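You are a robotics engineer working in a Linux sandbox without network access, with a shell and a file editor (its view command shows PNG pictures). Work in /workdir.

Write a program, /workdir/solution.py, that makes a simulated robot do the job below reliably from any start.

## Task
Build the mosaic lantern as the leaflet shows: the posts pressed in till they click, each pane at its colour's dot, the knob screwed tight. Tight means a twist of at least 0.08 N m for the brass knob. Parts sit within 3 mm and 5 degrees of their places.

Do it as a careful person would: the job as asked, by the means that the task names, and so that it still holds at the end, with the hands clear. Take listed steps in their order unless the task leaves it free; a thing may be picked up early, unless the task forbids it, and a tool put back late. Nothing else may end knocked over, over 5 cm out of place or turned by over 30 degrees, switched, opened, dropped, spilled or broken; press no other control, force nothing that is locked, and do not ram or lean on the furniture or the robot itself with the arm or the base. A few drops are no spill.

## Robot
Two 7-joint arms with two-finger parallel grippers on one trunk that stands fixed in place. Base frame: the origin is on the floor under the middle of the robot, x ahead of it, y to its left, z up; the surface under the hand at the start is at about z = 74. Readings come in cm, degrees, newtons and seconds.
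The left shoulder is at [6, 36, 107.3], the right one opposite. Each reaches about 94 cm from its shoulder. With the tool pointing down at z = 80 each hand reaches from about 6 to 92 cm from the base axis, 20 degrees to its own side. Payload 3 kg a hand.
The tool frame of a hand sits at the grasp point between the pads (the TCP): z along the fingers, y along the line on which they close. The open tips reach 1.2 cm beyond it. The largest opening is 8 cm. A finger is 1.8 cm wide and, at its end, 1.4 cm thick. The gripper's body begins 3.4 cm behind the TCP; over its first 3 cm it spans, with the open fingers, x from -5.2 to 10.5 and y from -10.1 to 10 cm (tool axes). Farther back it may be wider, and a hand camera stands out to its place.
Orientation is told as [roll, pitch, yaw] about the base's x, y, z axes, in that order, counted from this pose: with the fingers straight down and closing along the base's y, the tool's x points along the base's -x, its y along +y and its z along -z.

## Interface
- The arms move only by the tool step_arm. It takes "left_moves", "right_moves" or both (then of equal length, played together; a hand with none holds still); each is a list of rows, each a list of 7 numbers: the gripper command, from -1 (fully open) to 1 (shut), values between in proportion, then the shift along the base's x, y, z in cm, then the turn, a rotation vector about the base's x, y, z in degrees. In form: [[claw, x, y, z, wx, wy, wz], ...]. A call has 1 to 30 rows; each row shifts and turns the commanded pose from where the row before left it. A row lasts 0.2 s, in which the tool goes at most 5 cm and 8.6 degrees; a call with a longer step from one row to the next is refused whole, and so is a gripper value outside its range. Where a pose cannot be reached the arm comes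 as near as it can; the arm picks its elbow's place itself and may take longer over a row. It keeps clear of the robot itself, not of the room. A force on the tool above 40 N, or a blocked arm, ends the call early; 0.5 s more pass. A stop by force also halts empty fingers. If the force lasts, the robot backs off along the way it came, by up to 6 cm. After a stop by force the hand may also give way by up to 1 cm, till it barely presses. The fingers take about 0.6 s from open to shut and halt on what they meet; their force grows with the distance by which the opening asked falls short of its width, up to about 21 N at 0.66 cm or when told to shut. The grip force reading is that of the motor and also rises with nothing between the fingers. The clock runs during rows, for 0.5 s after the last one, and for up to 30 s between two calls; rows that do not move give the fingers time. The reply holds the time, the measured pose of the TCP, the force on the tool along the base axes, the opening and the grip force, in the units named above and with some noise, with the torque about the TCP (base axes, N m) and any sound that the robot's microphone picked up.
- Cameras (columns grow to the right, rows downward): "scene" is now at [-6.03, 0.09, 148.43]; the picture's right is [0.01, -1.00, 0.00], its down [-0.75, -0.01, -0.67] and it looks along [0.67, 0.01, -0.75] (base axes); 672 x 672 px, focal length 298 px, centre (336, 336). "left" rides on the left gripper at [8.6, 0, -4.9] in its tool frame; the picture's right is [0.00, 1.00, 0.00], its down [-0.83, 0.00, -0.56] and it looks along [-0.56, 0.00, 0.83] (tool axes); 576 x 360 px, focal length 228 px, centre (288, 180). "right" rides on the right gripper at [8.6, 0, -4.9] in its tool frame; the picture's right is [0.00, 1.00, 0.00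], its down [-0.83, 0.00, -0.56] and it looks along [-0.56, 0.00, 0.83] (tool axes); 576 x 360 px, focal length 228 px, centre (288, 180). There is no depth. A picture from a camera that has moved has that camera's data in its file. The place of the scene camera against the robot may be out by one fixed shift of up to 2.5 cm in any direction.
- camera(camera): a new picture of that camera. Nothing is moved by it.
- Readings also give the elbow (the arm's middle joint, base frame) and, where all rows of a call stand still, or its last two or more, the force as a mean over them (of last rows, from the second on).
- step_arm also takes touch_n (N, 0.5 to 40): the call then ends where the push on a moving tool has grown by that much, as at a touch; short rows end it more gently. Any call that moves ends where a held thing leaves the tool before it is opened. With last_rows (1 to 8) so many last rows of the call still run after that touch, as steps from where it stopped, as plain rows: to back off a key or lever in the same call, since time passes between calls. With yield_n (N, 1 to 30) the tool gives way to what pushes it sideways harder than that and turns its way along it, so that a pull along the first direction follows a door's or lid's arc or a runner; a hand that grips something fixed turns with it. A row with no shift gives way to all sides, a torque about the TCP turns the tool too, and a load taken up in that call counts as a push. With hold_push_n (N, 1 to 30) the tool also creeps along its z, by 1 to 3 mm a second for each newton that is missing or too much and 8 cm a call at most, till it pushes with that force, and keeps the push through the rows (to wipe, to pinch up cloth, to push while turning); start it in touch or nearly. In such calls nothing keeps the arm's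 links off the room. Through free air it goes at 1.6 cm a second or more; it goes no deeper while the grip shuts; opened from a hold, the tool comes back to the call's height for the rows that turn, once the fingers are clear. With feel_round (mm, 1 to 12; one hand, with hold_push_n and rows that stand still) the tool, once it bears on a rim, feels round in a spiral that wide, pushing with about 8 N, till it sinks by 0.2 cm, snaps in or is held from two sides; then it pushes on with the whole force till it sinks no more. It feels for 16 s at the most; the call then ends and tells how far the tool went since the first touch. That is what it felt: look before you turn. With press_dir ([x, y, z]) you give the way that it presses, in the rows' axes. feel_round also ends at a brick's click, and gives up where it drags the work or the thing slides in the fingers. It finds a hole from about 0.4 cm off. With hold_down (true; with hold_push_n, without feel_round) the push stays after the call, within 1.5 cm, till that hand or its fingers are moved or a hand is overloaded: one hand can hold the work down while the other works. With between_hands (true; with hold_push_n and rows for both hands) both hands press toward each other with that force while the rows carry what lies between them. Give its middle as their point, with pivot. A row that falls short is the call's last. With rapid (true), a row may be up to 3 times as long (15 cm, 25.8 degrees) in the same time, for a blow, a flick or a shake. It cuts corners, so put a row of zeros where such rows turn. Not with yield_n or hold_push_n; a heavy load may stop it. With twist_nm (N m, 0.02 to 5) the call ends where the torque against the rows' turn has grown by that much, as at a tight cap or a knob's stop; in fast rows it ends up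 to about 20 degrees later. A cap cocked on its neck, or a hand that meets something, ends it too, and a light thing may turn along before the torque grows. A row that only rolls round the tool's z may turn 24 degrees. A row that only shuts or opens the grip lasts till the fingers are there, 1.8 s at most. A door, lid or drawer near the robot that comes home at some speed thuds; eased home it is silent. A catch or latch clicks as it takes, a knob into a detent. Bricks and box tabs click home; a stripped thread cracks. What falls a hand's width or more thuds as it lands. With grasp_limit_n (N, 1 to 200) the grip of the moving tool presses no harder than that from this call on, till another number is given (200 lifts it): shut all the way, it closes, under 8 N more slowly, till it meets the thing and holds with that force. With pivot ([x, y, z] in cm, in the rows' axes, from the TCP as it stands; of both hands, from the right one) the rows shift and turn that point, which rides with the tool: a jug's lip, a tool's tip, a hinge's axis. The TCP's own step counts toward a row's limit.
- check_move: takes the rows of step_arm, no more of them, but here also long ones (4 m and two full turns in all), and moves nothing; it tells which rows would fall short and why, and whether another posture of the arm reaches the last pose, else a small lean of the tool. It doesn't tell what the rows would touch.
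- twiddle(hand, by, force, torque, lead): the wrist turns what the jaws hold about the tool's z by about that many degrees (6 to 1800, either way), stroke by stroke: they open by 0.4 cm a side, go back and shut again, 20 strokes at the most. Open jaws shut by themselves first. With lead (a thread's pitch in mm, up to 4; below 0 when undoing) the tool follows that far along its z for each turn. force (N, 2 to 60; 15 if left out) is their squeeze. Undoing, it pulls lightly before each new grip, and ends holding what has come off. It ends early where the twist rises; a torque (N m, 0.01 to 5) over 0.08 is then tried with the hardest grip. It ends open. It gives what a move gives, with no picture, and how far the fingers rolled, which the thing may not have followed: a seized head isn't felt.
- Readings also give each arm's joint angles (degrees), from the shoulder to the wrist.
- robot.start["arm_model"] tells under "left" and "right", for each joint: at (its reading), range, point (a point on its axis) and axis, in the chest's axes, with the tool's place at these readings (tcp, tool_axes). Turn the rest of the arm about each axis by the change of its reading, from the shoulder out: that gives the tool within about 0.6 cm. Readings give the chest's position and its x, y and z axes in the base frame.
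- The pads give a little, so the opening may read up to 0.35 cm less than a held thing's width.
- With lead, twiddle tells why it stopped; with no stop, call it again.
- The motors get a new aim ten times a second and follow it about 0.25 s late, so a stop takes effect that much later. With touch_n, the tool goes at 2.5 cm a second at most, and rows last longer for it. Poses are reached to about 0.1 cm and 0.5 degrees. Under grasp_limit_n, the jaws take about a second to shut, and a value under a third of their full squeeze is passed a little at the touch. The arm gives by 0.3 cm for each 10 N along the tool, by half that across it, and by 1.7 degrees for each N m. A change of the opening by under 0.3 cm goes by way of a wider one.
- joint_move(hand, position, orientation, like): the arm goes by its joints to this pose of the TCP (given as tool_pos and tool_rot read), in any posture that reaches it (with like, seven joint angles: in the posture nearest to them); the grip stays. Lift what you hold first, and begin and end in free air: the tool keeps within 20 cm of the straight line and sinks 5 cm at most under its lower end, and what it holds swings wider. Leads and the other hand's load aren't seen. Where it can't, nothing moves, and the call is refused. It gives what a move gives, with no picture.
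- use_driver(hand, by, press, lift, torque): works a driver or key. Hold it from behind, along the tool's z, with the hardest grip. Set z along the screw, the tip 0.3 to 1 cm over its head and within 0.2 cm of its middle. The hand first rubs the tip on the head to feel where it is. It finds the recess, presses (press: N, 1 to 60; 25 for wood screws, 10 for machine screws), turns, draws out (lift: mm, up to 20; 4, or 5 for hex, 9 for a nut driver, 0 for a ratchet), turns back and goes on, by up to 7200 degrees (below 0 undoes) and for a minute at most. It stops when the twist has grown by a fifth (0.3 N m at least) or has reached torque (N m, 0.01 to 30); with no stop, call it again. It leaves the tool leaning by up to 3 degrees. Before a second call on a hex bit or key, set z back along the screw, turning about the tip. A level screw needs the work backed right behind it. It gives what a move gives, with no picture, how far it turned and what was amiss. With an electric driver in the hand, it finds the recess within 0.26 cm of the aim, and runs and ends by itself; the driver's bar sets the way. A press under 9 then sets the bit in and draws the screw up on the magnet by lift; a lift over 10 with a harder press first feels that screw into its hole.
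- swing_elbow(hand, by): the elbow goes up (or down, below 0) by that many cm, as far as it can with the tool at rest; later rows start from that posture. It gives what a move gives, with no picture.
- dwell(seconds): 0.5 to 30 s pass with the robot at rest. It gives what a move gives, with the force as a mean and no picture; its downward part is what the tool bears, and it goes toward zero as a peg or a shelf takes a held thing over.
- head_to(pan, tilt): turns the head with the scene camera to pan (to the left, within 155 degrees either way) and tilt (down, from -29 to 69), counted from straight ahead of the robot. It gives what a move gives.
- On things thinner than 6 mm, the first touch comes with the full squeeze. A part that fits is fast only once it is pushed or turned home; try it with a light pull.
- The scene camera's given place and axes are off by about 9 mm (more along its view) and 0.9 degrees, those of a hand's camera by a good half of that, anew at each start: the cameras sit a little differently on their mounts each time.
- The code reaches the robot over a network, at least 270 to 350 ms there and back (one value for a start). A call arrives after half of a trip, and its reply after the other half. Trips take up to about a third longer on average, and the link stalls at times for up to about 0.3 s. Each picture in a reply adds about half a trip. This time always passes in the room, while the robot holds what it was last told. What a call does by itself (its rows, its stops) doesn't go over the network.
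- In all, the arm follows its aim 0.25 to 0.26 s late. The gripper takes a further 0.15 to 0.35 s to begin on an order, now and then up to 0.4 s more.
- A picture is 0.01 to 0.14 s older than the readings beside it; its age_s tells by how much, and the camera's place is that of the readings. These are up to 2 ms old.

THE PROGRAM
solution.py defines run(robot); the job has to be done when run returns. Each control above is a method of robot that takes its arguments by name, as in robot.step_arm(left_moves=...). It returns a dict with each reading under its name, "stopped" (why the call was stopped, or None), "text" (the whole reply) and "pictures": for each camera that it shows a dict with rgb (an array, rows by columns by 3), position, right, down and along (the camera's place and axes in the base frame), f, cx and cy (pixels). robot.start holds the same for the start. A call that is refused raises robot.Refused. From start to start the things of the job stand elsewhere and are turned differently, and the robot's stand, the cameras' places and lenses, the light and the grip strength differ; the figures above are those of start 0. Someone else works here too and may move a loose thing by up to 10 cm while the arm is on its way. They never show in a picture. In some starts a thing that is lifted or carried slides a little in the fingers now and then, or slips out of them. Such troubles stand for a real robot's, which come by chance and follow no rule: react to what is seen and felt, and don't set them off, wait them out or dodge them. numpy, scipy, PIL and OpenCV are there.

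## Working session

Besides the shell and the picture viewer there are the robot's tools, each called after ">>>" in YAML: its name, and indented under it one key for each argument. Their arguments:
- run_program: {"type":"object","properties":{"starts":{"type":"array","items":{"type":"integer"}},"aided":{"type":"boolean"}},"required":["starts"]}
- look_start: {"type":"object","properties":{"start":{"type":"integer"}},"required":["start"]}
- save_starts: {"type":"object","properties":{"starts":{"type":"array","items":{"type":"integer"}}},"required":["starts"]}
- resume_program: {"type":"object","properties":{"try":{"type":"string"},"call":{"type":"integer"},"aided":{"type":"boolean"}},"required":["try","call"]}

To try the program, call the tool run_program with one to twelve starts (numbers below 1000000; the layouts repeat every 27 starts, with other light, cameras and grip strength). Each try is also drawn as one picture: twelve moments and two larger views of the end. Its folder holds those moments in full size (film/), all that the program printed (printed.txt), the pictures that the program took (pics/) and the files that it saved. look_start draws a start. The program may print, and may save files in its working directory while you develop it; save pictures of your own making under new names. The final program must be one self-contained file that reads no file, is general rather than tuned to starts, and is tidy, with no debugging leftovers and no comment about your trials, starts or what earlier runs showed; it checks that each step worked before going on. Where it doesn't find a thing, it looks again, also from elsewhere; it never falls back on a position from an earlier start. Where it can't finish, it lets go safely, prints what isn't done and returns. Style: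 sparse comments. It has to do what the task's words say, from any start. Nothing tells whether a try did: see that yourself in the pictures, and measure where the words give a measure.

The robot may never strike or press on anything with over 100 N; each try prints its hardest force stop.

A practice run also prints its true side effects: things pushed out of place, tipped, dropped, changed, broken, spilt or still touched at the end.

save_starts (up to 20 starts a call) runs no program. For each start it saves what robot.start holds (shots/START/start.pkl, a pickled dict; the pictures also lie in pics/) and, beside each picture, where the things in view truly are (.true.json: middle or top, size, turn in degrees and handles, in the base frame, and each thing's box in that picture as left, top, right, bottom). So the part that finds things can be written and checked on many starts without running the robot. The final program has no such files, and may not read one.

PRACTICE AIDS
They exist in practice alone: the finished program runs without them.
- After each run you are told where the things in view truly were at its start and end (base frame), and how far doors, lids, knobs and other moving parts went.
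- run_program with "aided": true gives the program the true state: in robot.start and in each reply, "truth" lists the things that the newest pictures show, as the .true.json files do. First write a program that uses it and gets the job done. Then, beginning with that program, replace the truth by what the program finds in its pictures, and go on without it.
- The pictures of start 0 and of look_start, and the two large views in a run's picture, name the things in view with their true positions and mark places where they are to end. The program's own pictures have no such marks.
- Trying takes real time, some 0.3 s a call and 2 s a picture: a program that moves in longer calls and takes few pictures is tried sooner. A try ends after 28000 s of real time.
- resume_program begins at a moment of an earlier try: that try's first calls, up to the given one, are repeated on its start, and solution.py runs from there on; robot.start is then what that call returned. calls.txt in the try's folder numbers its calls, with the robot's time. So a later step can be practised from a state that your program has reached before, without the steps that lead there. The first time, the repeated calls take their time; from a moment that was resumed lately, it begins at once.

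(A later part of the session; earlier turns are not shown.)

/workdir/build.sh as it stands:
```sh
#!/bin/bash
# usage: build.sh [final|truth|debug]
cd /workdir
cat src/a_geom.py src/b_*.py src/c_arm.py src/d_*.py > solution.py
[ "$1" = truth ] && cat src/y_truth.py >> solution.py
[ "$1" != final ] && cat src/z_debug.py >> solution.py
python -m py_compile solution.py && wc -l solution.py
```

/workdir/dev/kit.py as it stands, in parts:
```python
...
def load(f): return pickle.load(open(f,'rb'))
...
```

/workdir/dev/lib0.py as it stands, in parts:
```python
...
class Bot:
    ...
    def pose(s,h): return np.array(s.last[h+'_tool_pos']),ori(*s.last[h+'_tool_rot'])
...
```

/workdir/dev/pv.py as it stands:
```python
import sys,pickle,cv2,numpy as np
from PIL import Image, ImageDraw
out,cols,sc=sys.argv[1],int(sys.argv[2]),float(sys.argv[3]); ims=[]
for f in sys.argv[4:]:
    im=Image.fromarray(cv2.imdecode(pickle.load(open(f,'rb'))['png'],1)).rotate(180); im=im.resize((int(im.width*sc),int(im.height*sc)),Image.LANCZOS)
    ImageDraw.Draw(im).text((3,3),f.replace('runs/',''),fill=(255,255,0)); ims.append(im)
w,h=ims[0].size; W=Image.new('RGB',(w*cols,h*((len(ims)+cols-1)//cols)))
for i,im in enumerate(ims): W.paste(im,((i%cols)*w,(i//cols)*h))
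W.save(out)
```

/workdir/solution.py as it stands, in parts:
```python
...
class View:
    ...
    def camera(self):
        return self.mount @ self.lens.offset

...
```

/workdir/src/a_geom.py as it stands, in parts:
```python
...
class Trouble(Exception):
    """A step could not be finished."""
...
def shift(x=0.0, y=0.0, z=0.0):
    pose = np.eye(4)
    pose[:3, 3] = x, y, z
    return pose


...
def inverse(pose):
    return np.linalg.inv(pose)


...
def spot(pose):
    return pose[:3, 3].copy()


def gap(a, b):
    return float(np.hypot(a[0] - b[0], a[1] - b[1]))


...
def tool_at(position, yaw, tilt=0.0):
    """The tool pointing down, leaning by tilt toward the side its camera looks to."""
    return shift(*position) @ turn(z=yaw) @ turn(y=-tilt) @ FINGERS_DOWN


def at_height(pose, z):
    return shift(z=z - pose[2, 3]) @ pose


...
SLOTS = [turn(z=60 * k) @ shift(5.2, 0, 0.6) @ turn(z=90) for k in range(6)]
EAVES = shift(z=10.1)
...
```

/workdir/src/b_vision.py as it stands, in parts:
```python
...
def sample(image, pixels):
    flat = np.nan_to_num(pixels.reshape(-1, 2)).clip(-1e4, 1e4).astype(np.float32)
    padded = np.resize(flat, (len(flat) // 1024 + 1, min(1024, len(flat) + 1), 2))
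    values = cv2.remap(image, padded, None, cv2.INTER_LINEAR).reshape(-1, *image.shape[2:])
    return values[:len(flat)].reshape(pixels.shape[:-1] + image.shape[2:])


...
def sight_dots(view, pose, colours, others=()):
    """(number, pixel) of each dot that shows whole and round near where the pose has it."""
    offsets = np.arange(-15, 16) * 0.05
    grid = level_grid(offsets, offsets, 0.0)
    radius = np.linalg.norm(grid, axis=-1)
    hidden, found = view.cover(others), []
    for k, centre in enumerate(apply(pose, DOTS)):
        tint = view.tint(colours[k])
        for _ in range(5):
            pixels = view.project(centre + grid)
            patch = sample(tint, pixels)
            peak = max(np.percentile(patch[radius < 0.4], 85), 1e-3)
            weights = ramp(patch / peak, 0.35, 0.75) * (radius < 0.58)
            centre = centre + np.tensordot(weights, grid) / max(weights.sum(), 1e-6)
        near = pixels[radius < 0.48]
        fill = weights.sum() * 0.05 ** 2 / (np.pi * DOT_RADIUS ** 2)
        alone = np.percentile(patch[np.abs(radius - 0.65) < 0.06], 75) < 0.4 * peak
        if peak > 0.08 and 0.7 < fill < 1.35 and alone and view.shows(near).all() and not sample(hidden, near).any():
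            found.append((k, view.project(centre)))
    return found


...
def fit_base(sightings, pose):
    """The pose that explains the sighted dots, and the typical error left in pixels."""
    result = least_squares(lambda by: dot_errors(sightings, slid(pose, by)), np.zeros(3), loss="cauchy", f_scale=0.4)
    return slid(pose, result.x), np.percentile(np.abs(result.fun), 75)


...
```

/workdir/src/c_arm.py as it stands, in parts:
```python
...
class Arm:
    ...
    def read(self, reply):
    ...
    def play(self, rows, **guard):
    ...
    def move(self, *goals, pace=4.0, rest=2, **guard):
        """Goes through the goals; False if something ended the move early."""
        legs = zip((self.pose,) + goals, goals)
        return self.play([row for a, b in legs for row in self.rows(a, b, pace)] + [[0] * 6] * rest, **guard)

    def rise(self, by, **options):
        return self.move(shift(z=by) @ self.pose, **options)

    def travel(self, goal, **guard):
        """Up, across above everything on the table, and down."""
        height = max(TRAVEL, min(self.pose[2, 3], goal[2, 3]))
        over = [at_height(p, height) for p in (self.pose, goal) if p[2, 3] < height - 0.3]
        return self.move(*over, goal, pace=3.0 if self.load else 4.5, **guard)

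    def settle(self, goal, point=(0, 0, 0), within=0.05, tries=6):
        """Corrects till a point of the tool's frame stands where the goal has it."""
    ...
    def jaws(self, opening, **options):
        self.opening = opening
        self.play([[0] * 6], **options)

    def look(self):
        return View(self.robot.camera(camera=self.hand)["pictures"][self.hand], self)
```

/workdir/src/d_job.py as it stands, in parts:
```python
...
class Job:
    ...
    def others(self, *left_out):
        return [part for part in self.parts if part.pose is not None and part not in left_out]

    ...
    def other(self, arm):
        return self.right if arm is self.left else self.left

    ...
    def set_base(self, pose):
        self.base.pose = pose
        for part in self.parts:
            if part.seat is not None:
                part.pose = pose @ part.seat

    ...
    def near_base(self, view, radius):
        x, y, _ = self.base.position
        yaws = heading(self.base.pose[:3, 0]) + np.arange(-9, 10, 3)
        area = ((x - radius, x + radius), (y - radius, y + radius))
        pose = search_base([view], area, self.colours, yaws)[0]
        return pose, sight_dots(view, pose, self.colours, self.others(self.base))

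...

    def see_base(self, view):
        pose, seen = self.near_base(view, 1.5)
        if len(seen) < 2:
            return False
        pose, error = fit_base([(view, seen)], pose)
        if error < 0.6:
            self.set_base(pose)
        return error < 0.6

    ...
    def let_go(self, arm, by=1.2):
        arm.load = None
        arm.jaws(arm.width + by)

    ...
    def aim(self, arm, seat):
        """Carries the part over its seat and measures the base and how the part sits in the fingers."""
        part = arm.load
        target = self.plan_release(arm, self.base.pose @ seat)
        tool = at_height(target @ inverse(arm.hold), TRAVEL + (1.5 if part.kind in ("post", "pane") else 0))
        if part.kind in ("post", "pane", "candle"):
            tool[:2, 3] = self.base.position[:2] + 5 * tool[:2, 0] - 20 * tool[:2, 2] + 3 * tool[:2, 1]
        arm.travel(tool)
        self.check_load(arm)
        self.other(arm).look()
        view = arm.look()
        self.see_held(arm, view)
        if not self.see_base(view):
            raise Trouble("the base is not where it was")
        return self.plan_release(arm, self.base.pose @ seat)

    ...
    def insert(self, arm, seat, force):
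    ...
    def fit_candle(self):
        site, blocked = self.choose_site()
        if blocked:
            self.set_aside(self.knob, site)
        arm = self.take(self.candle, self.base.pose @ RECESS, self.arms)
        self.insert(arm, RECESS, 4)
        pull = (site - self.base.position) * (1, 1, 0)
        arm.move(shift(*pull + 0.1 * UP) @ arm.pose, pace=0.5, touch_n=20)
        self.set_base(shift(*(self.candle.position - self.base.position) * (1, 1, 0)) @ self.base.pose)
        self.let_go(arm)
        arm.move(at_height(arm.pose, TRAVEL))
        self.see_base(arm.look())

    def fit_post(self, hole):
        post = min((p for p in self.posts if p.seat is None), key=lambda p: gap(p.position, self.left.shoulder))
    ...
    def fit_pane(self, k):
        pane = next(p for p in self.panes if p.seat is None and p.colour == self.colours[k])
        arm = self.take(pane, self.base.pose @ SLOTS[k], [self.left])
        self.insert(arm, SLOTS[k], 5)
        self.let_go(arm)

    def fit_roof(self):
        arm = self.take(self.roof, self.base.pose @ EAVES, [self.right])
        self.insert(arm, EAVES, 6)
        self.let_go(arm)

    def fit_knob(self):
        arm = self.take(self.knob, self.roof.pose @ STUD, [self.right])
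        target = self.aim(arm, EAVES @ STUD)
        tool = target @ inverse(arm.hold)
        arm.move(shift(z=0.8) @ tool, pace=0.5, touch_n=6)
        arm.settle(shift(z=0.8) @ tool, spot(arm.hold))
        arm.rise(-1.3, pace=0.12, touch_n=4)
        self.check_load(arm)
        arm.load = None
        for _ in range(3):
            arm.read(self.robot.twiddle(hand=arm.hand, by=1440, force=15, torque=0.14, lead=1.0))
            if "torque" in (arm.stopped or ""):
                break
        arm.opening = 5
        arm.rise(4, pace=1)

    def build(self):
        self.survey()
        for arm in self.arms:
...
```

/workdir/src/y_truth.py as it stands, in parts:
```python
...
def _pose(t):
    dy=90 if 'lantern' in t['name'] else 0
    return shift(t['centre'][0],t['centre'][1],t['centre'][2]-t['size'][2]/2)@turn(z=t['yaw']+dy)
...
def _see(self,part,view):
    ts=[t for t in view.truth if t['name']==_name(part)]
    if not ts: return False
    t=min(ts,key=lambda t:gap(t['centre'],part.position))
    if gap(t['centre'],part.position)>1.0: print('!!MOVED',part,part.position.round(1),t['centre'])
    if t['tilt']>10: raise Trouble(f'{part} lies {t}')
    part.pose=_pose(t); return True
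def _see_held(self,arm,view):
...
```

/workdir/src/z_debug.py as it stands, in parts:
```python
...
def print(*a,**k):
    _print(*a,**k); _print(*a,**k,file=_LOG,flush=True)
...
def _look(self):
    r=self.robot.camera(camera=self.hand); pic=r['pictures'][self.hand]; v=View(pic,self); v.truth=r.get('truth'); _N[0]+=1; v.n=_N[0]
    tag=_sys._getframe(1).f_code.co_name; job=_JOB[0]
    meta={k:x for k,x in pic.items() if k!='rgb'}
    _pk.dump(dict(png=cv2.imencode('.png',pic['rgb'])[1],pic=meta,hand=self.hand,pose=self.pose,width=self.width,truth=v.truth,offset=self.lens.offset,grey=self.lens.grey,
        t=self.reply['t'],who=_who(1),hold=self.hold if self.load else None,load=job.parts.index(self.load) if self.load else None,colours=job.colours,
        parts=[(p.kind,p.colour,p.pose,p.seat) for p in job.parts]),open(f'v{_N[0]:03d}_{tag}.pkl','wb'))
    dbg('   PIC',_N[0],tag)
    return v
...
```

```bash
cd /workdir && R=runs/015_start1 && python dev/pv.py /tmp/a.png 3 1.0 $R/v001* $R/v002* $R/v076* $R/v077* $R/v078* $R/v079* $R/v080* $R/v081* $R/v084* $R/v085* $R/v086* $R/v087* && python - <<'E'
import pickle
for s in (1,2,3):
    import glob
    f=sorted(glob.glob(f'/workdir/runs/015_start{s}/v*aim.pkl'))[-1]
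    d=pickle.load(open(f,'rb'))
    import numpy as np
    b=[t for t in d['truth'] if 'base' in t['name']][0]
    print(s,b)
    for t in d['truth']:
        if 'pane' in t['name'] or 'post' in t['name']:
            r=np.hypot(t['centre'][0]-b['centre'][0],t['centre'][1]-b['centre'][1])
            if r<8: print('  ',t['name'],t['centre'],t['yaw'],t['tilt'],round(r,2),t['size'])
E
```

```text
1 {'name': 'lantern base', 'centre': [66.1, -0.2, 74.9], 'size': [15.6, 13.5, 1.8], 'yaw': -80.0, 'tilt': 0, 'foot_top_z': [74.0, 75.8]}
   yellow mosaic pane [62.7, 4.0, 79.6] 40.0 3 5.4 [4.4, 0.4, 10.0]
   green mosaic pane [71.2, 0.6, 79.6] -80.0 0 5.16 [4.4, 0.4, 10.0]
   purple mosaic pane [61.0, 4.9, 94.5] -20.0 0 7.21 [4.4, 0.4, 10.0]
   yellow mosaic pane [69.2, -3.9, 79.6] 40.0 5 4.83 [4.4, 0.4, 10.0]
   green mosaic pane [61.2, -1.1, 79.6] -80.0 2 4.98 [4.4, 0.4, 10.0]
   brass post [70.7, 3.6, 79.9] -126.0 0 5.97 [1.1, 1.1, 10.3]
   brass post [67.1, -6.1, 79.9] -111.0 0 5.98 [1.1, 1.1, 10.3]
   brass post [71.7, -2.3, 79.9] -126.0 0 5.98 [1.1, 1.1, 10.3]
   brass post [60.5, 1.9, 79.9] -111.0 0 5.98 [1.1, 1.1, 10.3]
   brass post [65.1, 5.7, 79.9] -96.0 0 5.98 [1.1, 1.1, 10.3]
   brass post [61.5, -4.0, 79.9] -95.0 0 5.97 [1.1, 1.1, 10.3]
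2 {'name': 'lantern base', 'centre': [68.3, 3.5, 74.9], 'size': [15.6, 13.5, 1.8], 'yaw': -91.0, 'tilt': 0, 'foot_top_z': [74.0, 75.8]}
   yellow mosaic pane [65.8, 8.1, 79.6] 29.0 0 5.24 [4.4, 0.4, 10.0]
   green mosaic pane [73.4, 3.4, 79.6] -91.0 0 5.1 [4.4, 0.4, 10.0]
   purple mosaic pane [63.8, 9.7, 94.5] -31.0 0 7.66 [4.4, 0.4, 10.0]
   yellow mosaic pane [70.8, -1.0, 79.6] 29.0 0 5.15 [4.4, 0.4, 10.0]
   green mosaic pane [63.4, 3.6, 79.6] -91.0 5 4.9 [4.4, 0.4, 10.0]
   brass post [73.4, 0.4, 79.9] -91.0 0 5.97 [1.1, 1.1, 10.3]
   brass post [73.5, 6.4, 79.9] -91.0 0 5.95 [1.1, 1.1, 10.3]
   brass post [68.1, -2.5, 79.9] -91.0 0 6.0 [1.1, 1.1, 10.3]
   brass post [68.4, 9.5, 79.9] -91.0 0 6.0 [1.1, 1.1, 10.3]
   brass post [63.0, 0.6, 79.9] -91.0 0 6.04 [1.1, 1.1, 10.3]
   brass post [63.1, 6.6, 79.9] -91.0 0 6.05 [1.1, 1.1, 10.3]
3 {'name': 'lantern base', 'centre': [66.8, 0.9, 74.9], 'size': [15.6, 13.5, 1.8], 'yaw': -87.0, 'tilt': 0, 'foot_top_z': [74.0, 75.8]}
   yellow mosaic pane [64.0, 5.3, 79.6] 33.0 0 5.22 [4.4, 0.4, 10.0]
   green mosaic pane [71.6, 1.2, 79.6] -87.0 4 4.81 [4.4, 0.4, 10.0]
   purple mosaic pane [62.2, 6.8, 94.6] -27.0 0 7.48 [4.4, 0.4, 10.0]
   yellow mosaic pane [69.5, -3.1, 79.6] 33.0 5 4.83 [4.4, 0.4, 10.0]
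   green mosaic pane [61.5, 0.7, 79.6] -87.0 0 5.3 [4.4, 0.4, 10.0]
   brass post [72.1, -1.8, 79.9] -72.0 0 5.95 [1.1, 1.1, 10.3]
   brass post [67.1, -5.1, 79.9] -72.0 0 6.01 [1.1, 1.1, 10.3]
   brass post [61.7, -2.4, 79.9] -103.0 0 6.07 [1.1, 1.1, 10.3]
   brass post [71.8, 4.2, 79.9] -102.0 0 5.99 [1.1, 1.1, 10.3]
   brass post [66.4, 6.9, 79.9] -72.0 0 6.01 [1.1, 1.1, 10.3]
   brass post [61.4, 3.6, 79.9] -72.0 0 6.04 [1.1, 1.1, 10.3]
```

View /tmp/a.png

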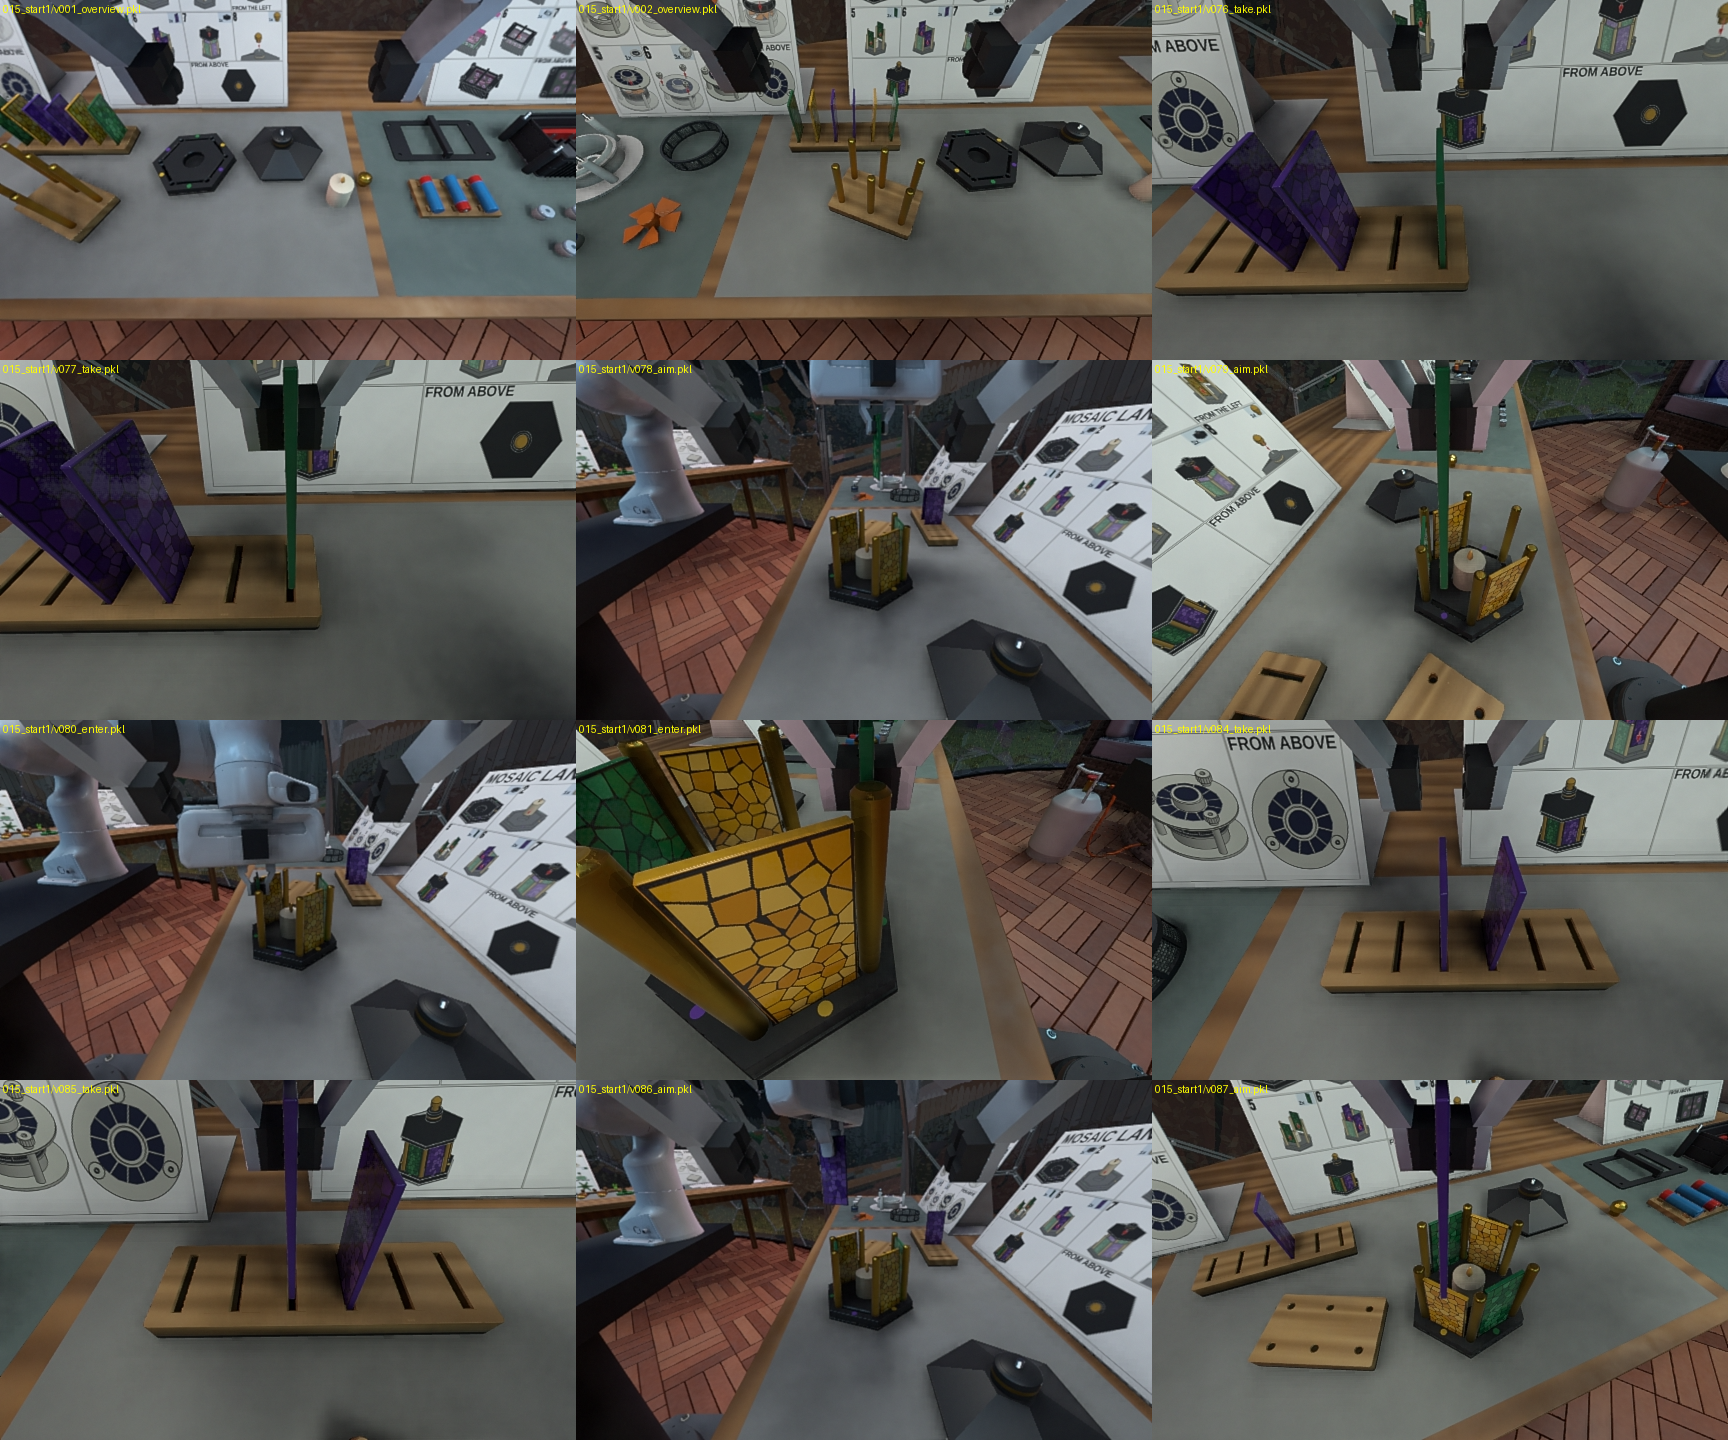

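```bash
cd /workdir && python - <<'E'
import pickle,glob,numpy as np
for s in (1,2,3):
    print('start',s); last=None
    for f in sorted(glob.glob(f'/workdir/runs/015_start{s}/v*.pkl'))[55:]:
        d=pickle.load(open(f,'rb'))
        b=[t for t in d['truth'] if 'base' in t['name']]
        if not b: continue
        b=b[0]; row=[]
        for t in d['truth']:
            if 'pane' in t['name']:
                v=np.array(t['centre'][:2])-b['centre'][:2]; r=np.hypot(*v)
                if r<6 and t['centre'][2]<82: row.append((t['name'][0],int(round(np.degrees(np.arctan2(v[1],v[0]))/10)*10),round(r,2),t['centre'][2],t['tilt']))
        row.sort()
        if row!=last: print(' ',f.split('/')[-1][:-4],d['t'],row)
        last=row
E
sed -n 212,242p runs/015_start1/log.txt | cut -c1-200
```

```text
start 1
  v056_take 294.1 []
  v060_enter 103.3 [('y', 130, np.float64(5.12), 81.1, 1)]
  v062_enter 103.3 [('y', 130, np.float64(5.19), 81.2, 1)]
  v063_enter 327.2 [('y', 130, np.float64(5.19), 81.1, 1)]
  v064_take 337.7 [('y', 130, np.float64(5.4), 79.6, 3)]
  v068_enter 103.3 [('y', -50, np.float64(5.19), 81.2, 0), ('y', 130, np.float64(5.4), 79.6, 3)]
  v070_take 373.5 [('y', -50, np.float64(4.9), 79.6, 4), ('y', 130, np.float64(5.4), 79.6, 3)]
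  v074_enter 103.3 [('g', 10, np.float64(5.16), 81.0, 0), ('y', -50, np.float64(4.9), 79.6, 4), ('y', 130, np.float64(5.4), 79.6, 3)]
  v076_take 412.0 [('g', 10, np.float64(5.16), 79.6, 0), ('y', -50, np.float64(4.9), 79.6, 5), ('y', 130, np.float64(5.4), 79.6, 3)]
  v080_enter 103.3 [('g', -170, np.float64(5.16), 81.1, 0), ('g', 10, np.float64(5.16), 79.6, 0), ('y', -50, np.float64(4.9), 79.6, 5), ('y', 130, np.float64(5.4), 79.6, 3)]
  v082_enter 103.3 [('g', -170, np.float64(5.16), 81.1, 1), ('g', 10, np.float64(5.16), 79.6, 0), ('y', -50, np.float64(4.9), 79.6, 5), ('y', 130, np.float64(5.4), 79.6, 3)]
  v084_take 458.4 [('g', -170, np.float64(4.98), 79.6, 2), ('g', 10, np.float64(5.16), 79.6, 0), ('y', -50, np.float64(4.83), 79.6, 5), ('y', 130, np.float64(5.4), 79.6, 3)]
start 2
  v056_take 293.7 []
  v060_enter 100.6 [('y', 120, np.float64(5.37), 81.1, 0)]
  v062_take 327.0 [('y', 120, np.float64(5.24), 79.6, 0)]
  v066_enter 100.6 [('y', -60, np.float64(5.15), 81.1, 0), ('y', 120, np.float64(5.24), 79.6, 0)]
  v067_enter 346.3 [('y', -60, np.float64(5.24), 81.1, 0), ('y', 120, np.float64(5.24), 79.6, 0)]
  v068_take 356.7 [('y', -60, np.float64(5.15), 79.6, 0), ('y', 120, np.float64(5.24), 79.6, 0)]
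  v072_enter 100.6 [('g', 0, np.float64(5.2), 81.0, 0), ('y', -60, np.float64(5.15), 79.6, 0), ('y', 120, np.float64(5.24), 79.6, 0)]
  v074_take 390.6 [('g', 0, np.float64(5.1), 79.6, 0), ('y', -60, np.float64(5.15), 79.6, 0), ('y', 120, np.float64(5.24), 79.6, 0)]
  v078_enter 100.6 [('g', 0, np.float64(5.1), 79.6, 0), ('g', 180, np.float64(5.3), 81.1, 0), ('y', -60, np.float64(5.15), 79.6, 0), ('y', 120, np.float64(5.24), 79.6, 0)]
  v080_take 424.8 [('g', 0, np.float64(5.1), 79.6, 0), ('g', 180, np.float64(4.9), 79.6, 5), ('y', -60, np.float64(5.15), 79.6, 0), ('y', 120, np.float64(5.24), 79.6, 0)]
start 3
  v056_take 302.9 []
  v060_enter 104.3 [('y', 120, np.float64(5.22), 81.1, 0)]
  v062_take 339.3 [('y', 120, np.float64(5.22), 79.6, 0)]
  v066_enter 104.3 [('y', -60, np.float64(5.19), 81.1, 0), ('y', 120, np.float64(5.22), 79.6, 0)]
  v068_take 374.1 [('y', -60, np.float64(4.83), 79.6, 5), ('y', 120, np.float64(5.22), 79.6, 0)]
  v072_enter 104.3 [('g', 0, np.float64(5.11), 81.1, 0), ('y', -60, np.float64(4.83), 79.6, 5), ('y', 120, np.float64(5.22), 79.6, 0)]
  v074_take 406.9 [('g', 0, np.float64(4.91), 79.6, 4), ('y', -60, np.float64(4.83), 79.6, 5), ('y', 120, np.float64(5.22), 79.6, 0)]
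  v078_enter 104.3 [('g', -180, np.float64(5.21), 81.1, 0), ('g', 0, np.float64(4.91), 79.6, 4), ('y', -60, np.float64(4.83), 79.6, 5), ('y', 120, np.float64(5.22), 79.6, 0)]
  v080_take 439.9 [('g', -180, np.float64(5.3), 79.6, 0), ('g', 0, np.float64(4.81), 79.6, 4), ('y', -60, np.float64(4.83), 79.6, 5), ('y', 120, np.float64(5.22), 79.6, 0)]
   PIC 57 take
   held 301.4 yellow pane d(tool) [-0.03  0.04  1.11] tilt 0
306.7 l travel<aim<insert<fit_pane p[58.97, -2.25, 97.93] r[0.1, -5.0, 39.5] F[-0.4, -0.2, -1.0] w0.36 j4 101.5 j7 83.7 
   PIC 58 aim
   PIC 59 aim
   held 306.7 yellow pane d(tool) [-0.05 -0.05 -0.04] tilt 1
   base True [66.086 -0.241 74.   ] 9.61
309.5 l enter<insert<fit_pane<g p[62.82, 3.72, 95.95] r[0.1, -4.9, 40.5] F[0.2, 0.6, -0.6] w0.36 j4 102.8 j7 78.2 
310.8 l settle<enter<insert<fit_pane p[62.6, 3.59, 96.07] r[0.1, -4.9, 40.5] F[-0.7, -0.8, -1.0] w0.36 j4 103.1 j7 78.3 
316.2 l enter<insert<fit_pane<g p[62.57, 3.62, 85.47] r[0.1, -4.9, 40.0] F[-0.1, -0.5, -0.7] w0.36 j4 105.0 j7 81.4 
317.5 l settle<enter<insert<fit_pane p[62.56, 3.62, 85.47] r[0.1, -4.9, 40.0] F[0.4, 0.0, -0.1] w0.36 j4 105.0 j7 81.4 
318.8 l settle<enter<insert<fit_pane p[62.65, 3.64, 85.44] r[0.1, -4.9, 40.0] F[-0.1, 0.4, 0.1] w0.36 j4 104.7 j7 81.3 
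   PIC 60 enter
   PIC 61 enter
   held 318.8 yellow pane d(tool) [-0.09 -0.05 -0.02] tilt 1
322.1 l enter<insert<fit_pane<g p[62.65, 3.64, 84.95] r[0.1, -4.9, 40.0] F[0.0, 0.5, 0.1] w0.36 j4 104.7 j7 81.4 stopped in row 7 (left hand): TOUCH
   enter yellow pane False (0, 0) [0.03 0.02 0.98]
323.5 l insert<fit_pane<g p[62.68, 3.64, 85.36] r[0.1, -4.9, 40.0] F[0.4, 0.2, -0.5] w0.36 j4 104.7 j7 81.3 
324.8 l enter<insert<fit_pane<g p[62.57, 3.64, 85.44] r[0.1, -4.9, 40.0] F[0.4, 0.0, -0.7] w0.36 j4 104.9 j7 81.3 
326.0 l settle<enter<insert<fit_pane p[62.57, 3.66, 85.55] r[0.1, -4.9, 40.0] F[-0.1, -0.2, 0.2] w0.36 j4 105.0 j7 81.3 
327.2 l settle<enter<insert<fit_pane p[62.65, 3.59, 85.5] r[0.1, -4.9, 40.0] F[-0.5, 0.2, 0.0] w0.36 j4 104.7 j7 81.3 
   PIC 62 enter
   PIC 63 enter
   held 327.2 yellow pane d(tool) [-0.04  0.05  0.03] tilt 1
330.6 l enter<insert<fit_pane<g p[62.58, 3.56, 84.66] r[0.0, -5.1, 40.0] F[-0.7, 0.5, -0.1] w0.36 j4 104.8 j7 81.7 
   enter yellow pane True (0, 0) [-0.   -0.05  0.69]
332.8 l insert<fit_pane<g p[62.61, 3.53, 83.97] r[0.0, -5.2, 40.0] F[-1.1, 0.2, 0.3] w0.36 j4 104.7 j7 82.0 stopped in row 7 (left hand): TOUCH
334.3 l jaws<let_go<fit_pane<g p[62.61, 3.53, 83.97] r[0.0, -5.2, 40.0] F[0.2, 0.4, 0.5] w1.54 j4 104.7 j7 82.0 
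337.7 l travel<take<fit_pane<g p[83.12, 17.41, 88.91] r[-0.1, -9.7, -0.1] F[0.0, 0.5, 0.4] w1.65 j4 68.3 j7 20.9 
   PIC 64 take
339.3 l take<fit_pane<g p[82.86, 17.89, 86.3] r[-0.1, -10.2, -0.1] F[-0.1, -0.8, -0.3] w1.65 j4 70.3 j7 21.2 
```

```bash
cd /workdir; grep -n "let_go<fit_pane" -B1 runs/015_start1/log.txt | cut -c1-150; head -5 runs/015_start1/calls.txt | cut -c1-200; grep -n " 36[5-9]\.\| 37[0-3]\." runs/015_start1/calls.txt | cut -c1-160; ls runs
```

```text
238-332.8 l insert<fit_pane<g p[62.61, 3.53, 83.97] r[0.0, -5.2, 40.0] F[-1.1, 0.2, 0.3] w0.36 j4 104.7 j7 82.0 stopped in row 7 (left hand): TOUCH
239:334.3 l jaws<let_go<fit_pane<g p[62.61, 3.53, 83.97] r[0.0, -5.2, 40.0] F[0.2, 0.4, 0.5] w1.54 j4 104.7 j7 82.0 
--
262-367.3 l insert<fit_pane<g p[69.33, -4.34, 82.94] r[-0.1, -10.1, 39.7] F[-0.1, -0.9, 0.5] w0.35 j4 75.6 j7 85.4 stopped in row 8 (left hand): TOUCH
263:369.2 l jaws<let_go<fit_pane<g p[69.32, -4.34, 82.94] r[-0.1, -10.1, 39.2] F[-0.2, -0.7, 0.0] w1.55 j4 75.8 j7 85.0 
--
288-405.6 l insert<fit_pane<g p[71.25, 0.66, 82.99] r[-0.2, -5.1, -80.3] F[0.7, 0.0, 0.0] w0.35 j4 78.9 j7 -41.3 stopped in row 8 (left hand): TOUCH
289:407.4 l jaws<let_go<fit_pane<g p[71.13, 0.68, 82.97] r[-0.2, -5.1, -80.3] F[-0.6, 0.3, 0.3] w1.56 j4 79.2 j7 -41.2 
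--
322-452.2 l insert<fit_pane<g p[61.04, -1.14, 82.98] r[-0.3, -9.6, -80.5] F[0.5, 0.2, -0.8] w0.36 j4 105.2 j7 -36.2 stopped in row 9 (left hand): TOUC
323:453.7 l jaws<let_go<fit_pane<g p[61.04, -1.15, 82.97] r[-0.3, -9.7, -80.5] F[0.4, -0.1, -0.9] w1.54 j4 105.2 j7 -36.2 
1 1.8 s step_arm
2 2.1 s camera
3 4.1 s step_arm
4 4.5 s camera
5 9.3 s step_arm
210:210 367.3 s step_arm
211:211 369.2 s step_arm
212:212 373.5 s step_arm
213:213 373.8 s camera
002_start1
004_start0
005_start0
006_start0
007_start0
008_start0
009_start0
010_start0
011_start0
012_start0
013_start0
014_start1
015_start1
015_start2
015_start3
```

```bash
cd /workdir && cat > dev/mk.sh <<'E'
#!/bin/bash
# mk.sh test.py : library + a test run()
cd /workdir; cat src/a_geom.py src/b_*.py src/c_arm.py "$1" > solution.py; python -m py_compile solution.py
E
chmod +x dev/mk.sh; cat > /tmp/t1.py <<'E'
def run(robot):
    a=Arm(robot,'left'); a.opening=0; home=a.pose.copy()
    def st():
        T=robot.camera(camera='right')['truth']
        t=min((t for t in T if 'pane' in t['name']),key=lambda t:gap(t['centre'],spot(home)))
        return (t['centre'][:2],t['tilt'])
    for name,ops,pace in (('wide',[1.55],4.5),('wide slow',[1.55],0.5),('cage',[0.75,1.55],0.5),('cage',[0.75,1.55],4.5),('cage only',[0.8],0.5),('wide',[1.55],4.5),('cage',[0.75,1.55],1),('wide',[1.55],1)):
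        out=[name,pace,st()]
        for o in ops:
            a.jaws(o); a.play([[0]*6]*2); out+=[a.width,st()]
        a.rise(4,pace=pace); out+=['up',st()]
        print(*out)
        a.opening=2.4; a.move(home,pace=1); a.settle(home); a.jaws(0)
        a.rise(0.3,pace=0.3); a.rise(-0.6,pace=0.15,touch_n=5,rest=0)
E
dev/mk.sh /tmp/t1.py
```

```text
(no output)
```

>>> resume_program:
  try: "015_start1"
  call: 210
  aided: true

```text
start 1: the program ran to its end; ended at 517 s after 113 calls; force stops 0; side effects: wl pane yellow is still touched; picture: runs/016_start1/film.png
truly, at the start (base frame, cm): lantern base middle [76.9, -1.7, 74.9], turned -84.0 degrees; pillar candle middle [69.2, -27.8, 77.3], turned 46.0 degrees; lantern roof middle [79.4, -18.4, 77.2], turned -90.0 degrees; yellow mosaic pane middle [82.9, 28.4, 79.4], turned 0.0 degrees; green mosaic pane middle [82.9, 32.0, 79.4], turned 0.0 degrees; purple mosaic pane middle [82.9, 24.8, 79.4], turned 0.0 degrees; yellow mosaic pane middle [82.9, 17.6, 79.4], turned 0.0 degrees; green mosaic pane middle [82.9, 14.0, 79.4], turned 0.0 degrees; purple mosaic pane middle [82.9, 21.2, 79.4], turned 0.0 degrees; brass knob middle [72.4, -32.9, 75.3], turned 115.0 degrees; brass post middle [67.7, 23.1, 79.8], turned -113.0 degrees; brass post middle [65.7, 18.5, 79.8], turned -113.0 degrees; brass post middle [63.7, 13.9, 79.8], turned -113.0 degrees; brass post middle [72.3, 21.1, 79.8], turned -113.0 degrees; brass post middle [70.3, 16.5, 79.8], turned -113.0 degrees; brass post middle [68.3, 11.9, 79.8], turned -113.0 degrees
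truly, at the end (base frame, cm): lantern base middle [66.1, -0.2, 74.9], turned -80.0 degrees; pillar candle middle [66.0, -0.2, 77.9], turned 66.0 degrees; lantern roof middle [79.4, -18.4, 77.2], turned -90.0 degrees; yellow mosaic pane middle [62.6, 4.1, 79.6], turned 40.0 degrees; green mosaic pane middle [82.9, 31.9, 79.4], turned 0.0 degrees; purple mosaic pane middle [82.9, 24.9, 79.4], turned 0.0 degrees; yellow mosaic pane middle [69.5, -4.2, 79.6], turned 40.0 degrees; green mosaic pane middle [83.0, 14.1, 79.4], turned 0.0 degrees; purple mosaic pane middle [82.9, 21.3, 79.4], turned 0.0 degrees; brass knob middle [72.4, -32.9, 75.3], turned 115.0 degrees; brass post middle [70.7, 3.6, 79.9], turned -126.0 degrees; brass post middle [67.1, -6.1, 79.9], turned -111.0 degrees; brass post middle [71.7, -2.3, 79.9], turned -126.0 degrees; brass post middle [60.5, 1.9, 79.9], turned -111.0 degrees; brass post middle [65.1, 5.7, 79.9], turned -96.0 degrees; brass post middle [61.5, -4.1, 79.9], turned -95.0 degrees
wide 4.5 ([69.4, -4.3], 0) 1.56 ([69.4, -4.2], 0) up ([69.4, -4.2], 0)
wide slow 0.5 ([69.4, -4.3], 0) 1.53 ([69.4, -4.2], 0) up ([69.4, -4.2], 0)
cage 0.5 ([69.5, -4.3], 1) 0.74 ([69.5, -4.3], 2) 1.54 ([69.5, -4.3], 2) up ([69.5, -4.3], 2)
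cage 4.5 ([69.5, -4.3], 0) 0.76 ([69.4, -4.2], 0) 1.53 ([69.4, -4.2], 0) up ([69.4, -4.2], 0)
cage only 0.5 ([69.4, -4.3], 0) 0.73 ([69.4, -4.2], 0) up ([69.4, -4.2], 0)
wide 4.5 ([69.5, -4.2], 0) 1.55 ([69.5, -4.2], 0) up ([69.5, -4.2], 0)
cage 1 ([69.5, -4.2], 0) 0.75 ([69.5, -4.2], 0) 1.52 ([69.5, -4.2], 0) up ([69.5, -4.2], 0)
wide 1 ([69.5, -4.2], 0) 1.57 ([69.5, -4.2], 0) up ([69.5, -4.2], 0)
```

```bash
cd /workdir && cat > /tmp/t1.py <<'E'
def run(robot):
    a=Arm(robot,'left'); a.opening=0; home=a.pose.copy()
    def st():
        T=robot.camera(camera='right')['truth']
        t=min((t for t in T if 'pane' in t['name']),key=lambda t:gap(t['centre'],spot(home)))
        return (t['centre'][:2],t['tilt'])
    for k in range(6):
        a.jaws(a.width+1.2); out=[st()]
        a.opening=1.7
        if k%2: a.rise(3,pace=1,rest=0); out+=['slow']
        a.travel(tool_at([78,14,96.5],0,10)); out+=['away',st()]
        print(*out)
        a.opening=2.4; a.travel(shift(z=4)@home); a.move(home,pace=1); a.settle(home); a.jaws(0)
        a.rise(0.5,pace=0.3); a.rise(-0.9,pace=0.15,touch_n=5,rest=0)
    a.jaws(2); a.rise(5)
E
dev/mk.sh /tmp/t1.py
```

```text
(no output)
```

>>> resume_program:
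  try: "015_start1"
  call: 210
  aided: true

```text
start 1: the program ran to its end; ended at 492 s after 73 calls; force stops 0; side effects: none; picture: runs/017_start1/film.png
truly, at the start (base frame, cm): lantern base middle [76.9, -1.7, 74.9], turned -84.0 degrees; pillar candle middle [69.2, -27.8, 77.3], turned 46.0 degrees; lantern roof middle [79.4, -18.4, 77.2], turned -90.0 degrees; yellow mosaic pane middle [82.9, 28.4, 79.4], turned 0.0 degrees; green mosaic pane middle [82.9, 32.0, 79.4], turned 0.0 degrees; purple mosaic pane middle [82.9, 24.8, 79.4], turned 0.0 degrees; yellow mosaic pane middle [82.9, 17.6, 79.4], turned 0.0 degrees; green mosaic pane middle [82.9, 14.0, 79.4], turned 0.0 degrees; purple mosaic pane middle [82.9, 21.2, 79.4], turned 0.0 degrees; brass knob middle [72.4, -32.9, 75.3], turned 115.0 degrees; brass post middle [67.7, 23.1, 79.8], turned -113.0 degrees; brass post middle [65.7, 18.5, 79.8], turned -113.0 degrees; brass post middle [63.7, 13.9, 79.8], turned -113.0 degrees; brass post middle [72.3, 21.1, 79.8], turned -113.0 degrees; brass post middle [70.3, 16.5, 79.8], turned -113.0 degrees; brass post middle [68.3, 11.9, 79.8], turned -113.0 degrees
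truly, at the end (base frame, cm): lantern base middle [66.1, -0.2, 74.9], turned -80.0 degrees; pillar candle middle [66.0, -0.2, 77.9], turned 66.0 degrees; lantern roof middle [79.4, -18.4, 77.2], turned -90.0 degrees; yellow mosaic pane middle [62.6, 4.1, 79.6], turned 40.0 degrees; green mosaic pane middle [82.9, 31.9, 79.4], turned 0.0 degrees; purple mosaic pane middle [82.9, 24.9, 79.4], turned 0.0 degrees; yellow mosaic pane middle [69.5, -4.2, 79.6], turned 40.0 degrees; green mosaic pane middle [83.0, 14.1, 79.4], turned 0.0 degrees; purple mosaic pane middle [82.9, 21.3, 79.4], turned 0.0 degrees; brass knob middle [72.4, -32.9, 75.3], turned 115.0 degrees; brass post middle [70.7, 3.6, 79.9], turned -126.0 degrees; brass post middle [67.1, -6.1, 79.9], turned -111.0 degrees; brass post middle [71.7, -2.3, 79.9], turned -126.0 degrees; brass post middle [60.5, 1.9, 79.9], turned -111.0 degrees; brass post middle [65.1, 5.7, 79.9], turned -96.0 degrees; brass post middle [61.5, -4.0, 79.9], turned -95.0 degrees
([69.4, -4.2], 0) away ([69.4, -4.2], 0)
([69.4, -4.3], 0) slow away ([69.4, -4.3], 0)
([69.4, -4.2], 0) away ([69.4, -4.2], 0)
([69.6, -4.4], 4) slow away ([69.7, -4.5], 5)
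([69.5, -4.2], 0) away ([69.5, -4.2], 0)
([69.5, -4.2], 0) slow away ([69.5, -4.2], 0)
```

```bash
cd /workdir && python - <<'E'
import re
p='src/b_vision.py'; s=open(p).read()
s=s.replace("""            patch = sample(tint, pixels)
            peak""","""            patch = sample(tint, pixels) * (1 - sample(hidden, pixels))
            peak""")
s=s.replace("""        near = pixels[radius < 0.48]""","""        near = pixels[radius < 0.42]""")
open(p,'w').write(s)
p='src/d_job.py'; s=open(p).read()
s=s.replace("""    def see_base(self, view):
        pose, seen = self.near_base(view, 1.5)
        if len(seen) < 2:
            return False
        pose, error = fit_base([(view, seen)], pose)
""","""    def see_base(self, *views):
        pose = self.base.pose
        sightings = [(view, sight_dots(view, pose, self.colours, self.others(self.base))) for view in views]
        if len({k for _, seen in sightings for k, _ in seen}) < 2:
            pose = self.near_base(views[-1], 1.5)[0]
            sightings = [(view, sight_dots(view, pose, self.colours, self.others(self.base))) for view in views]
        if len({k for _, seen in sightings for k, _ in seen}) < 2:
            return False
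        pose, error = fit_base(sightings, pose)
""")
s=s.replace("""        self.other(arm).look()
        view = arm.look()
        self.see_held(arm, view)
        if not self.see_base(view):
            raise Trouble("the base is not where it was")
""","""        side = self.other(arm).look()
        view = arm.look()
        self.see_held(arm, view)
        if not self.see_base(side, view):
            print("!!base not seen", part)
            self.see(self.base, view)
""")
s=s.replace("""        self.insert(arm, SLOTS[k], 5)
        self.let_go(arm)
""","""        self.insert(arm, SLOTS[k], 5)
        arm.settle(at_height(self.base.pose @ pane.seat @ inverse(arm.hold), arm.pose[2, 3]), within=0.06, tries=3)
        self.let_go(arm, 0.35)
        arm.play([[0] * 6] * 2)
        self.let_go(arm, 0.9)
        arm.rise(9)
        self.see(pane, arm.look())
""")
s=s.replace("""        self.insert(arm, EAVES, 6)
        self.let_go(arm)
""","""        self.insert(arm, EAVES, 6)
        self.let_go(arm)
        arm.rise(7)
        self.other(arm).look()
        self.see(self.roof, arm.look())
""")
s=s.replace("""        arm.opening = 5
        arm.rise(4, pace=1)
""","""        arm.opening = 5
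        arm.rise(4, pace=1)
        self.other(arm).look()
        arm.look()
""")
s=s.replace("""        self.see_base(arm.look())

    def fit_post""","""        self.see_base(self.other(arm).look(), arm.look())

    def fit_post""")
open(p,'w').write(s)
p='src/y_truth.py'; s=open(p).read()
s=s.replace("""    part.pose=_pose(t); return True""","""    if part.seat is not None and t['tilt']>0: print('  lean',part,t['tilt'])
    if part.kind=='base': self.set_base(shift(*(_pose(t)[:3,3]-part.position))@part.pose); return True
    if part.seat is None: part.pose=_pose(t)
    return True""")
open(p,'w').write(s)
p='src/z_debug.py'; s=open(p).read()
s=s.replace("t=self.reply['t'],who","t=max(a.reply['t'] for a in job.arms),holder=[a.hand for a in job.arms if a.load],held=[(a.hand,a.pose,a.width,a.hold,job.parts.index(a.load)) for a in job.arms if a.load],tools={a.hand:(a.pose,a.width) for a in job.arms},who")
open(p,'w').write(s)
E
./build.sh truth
```

```text
908 solution.py
```

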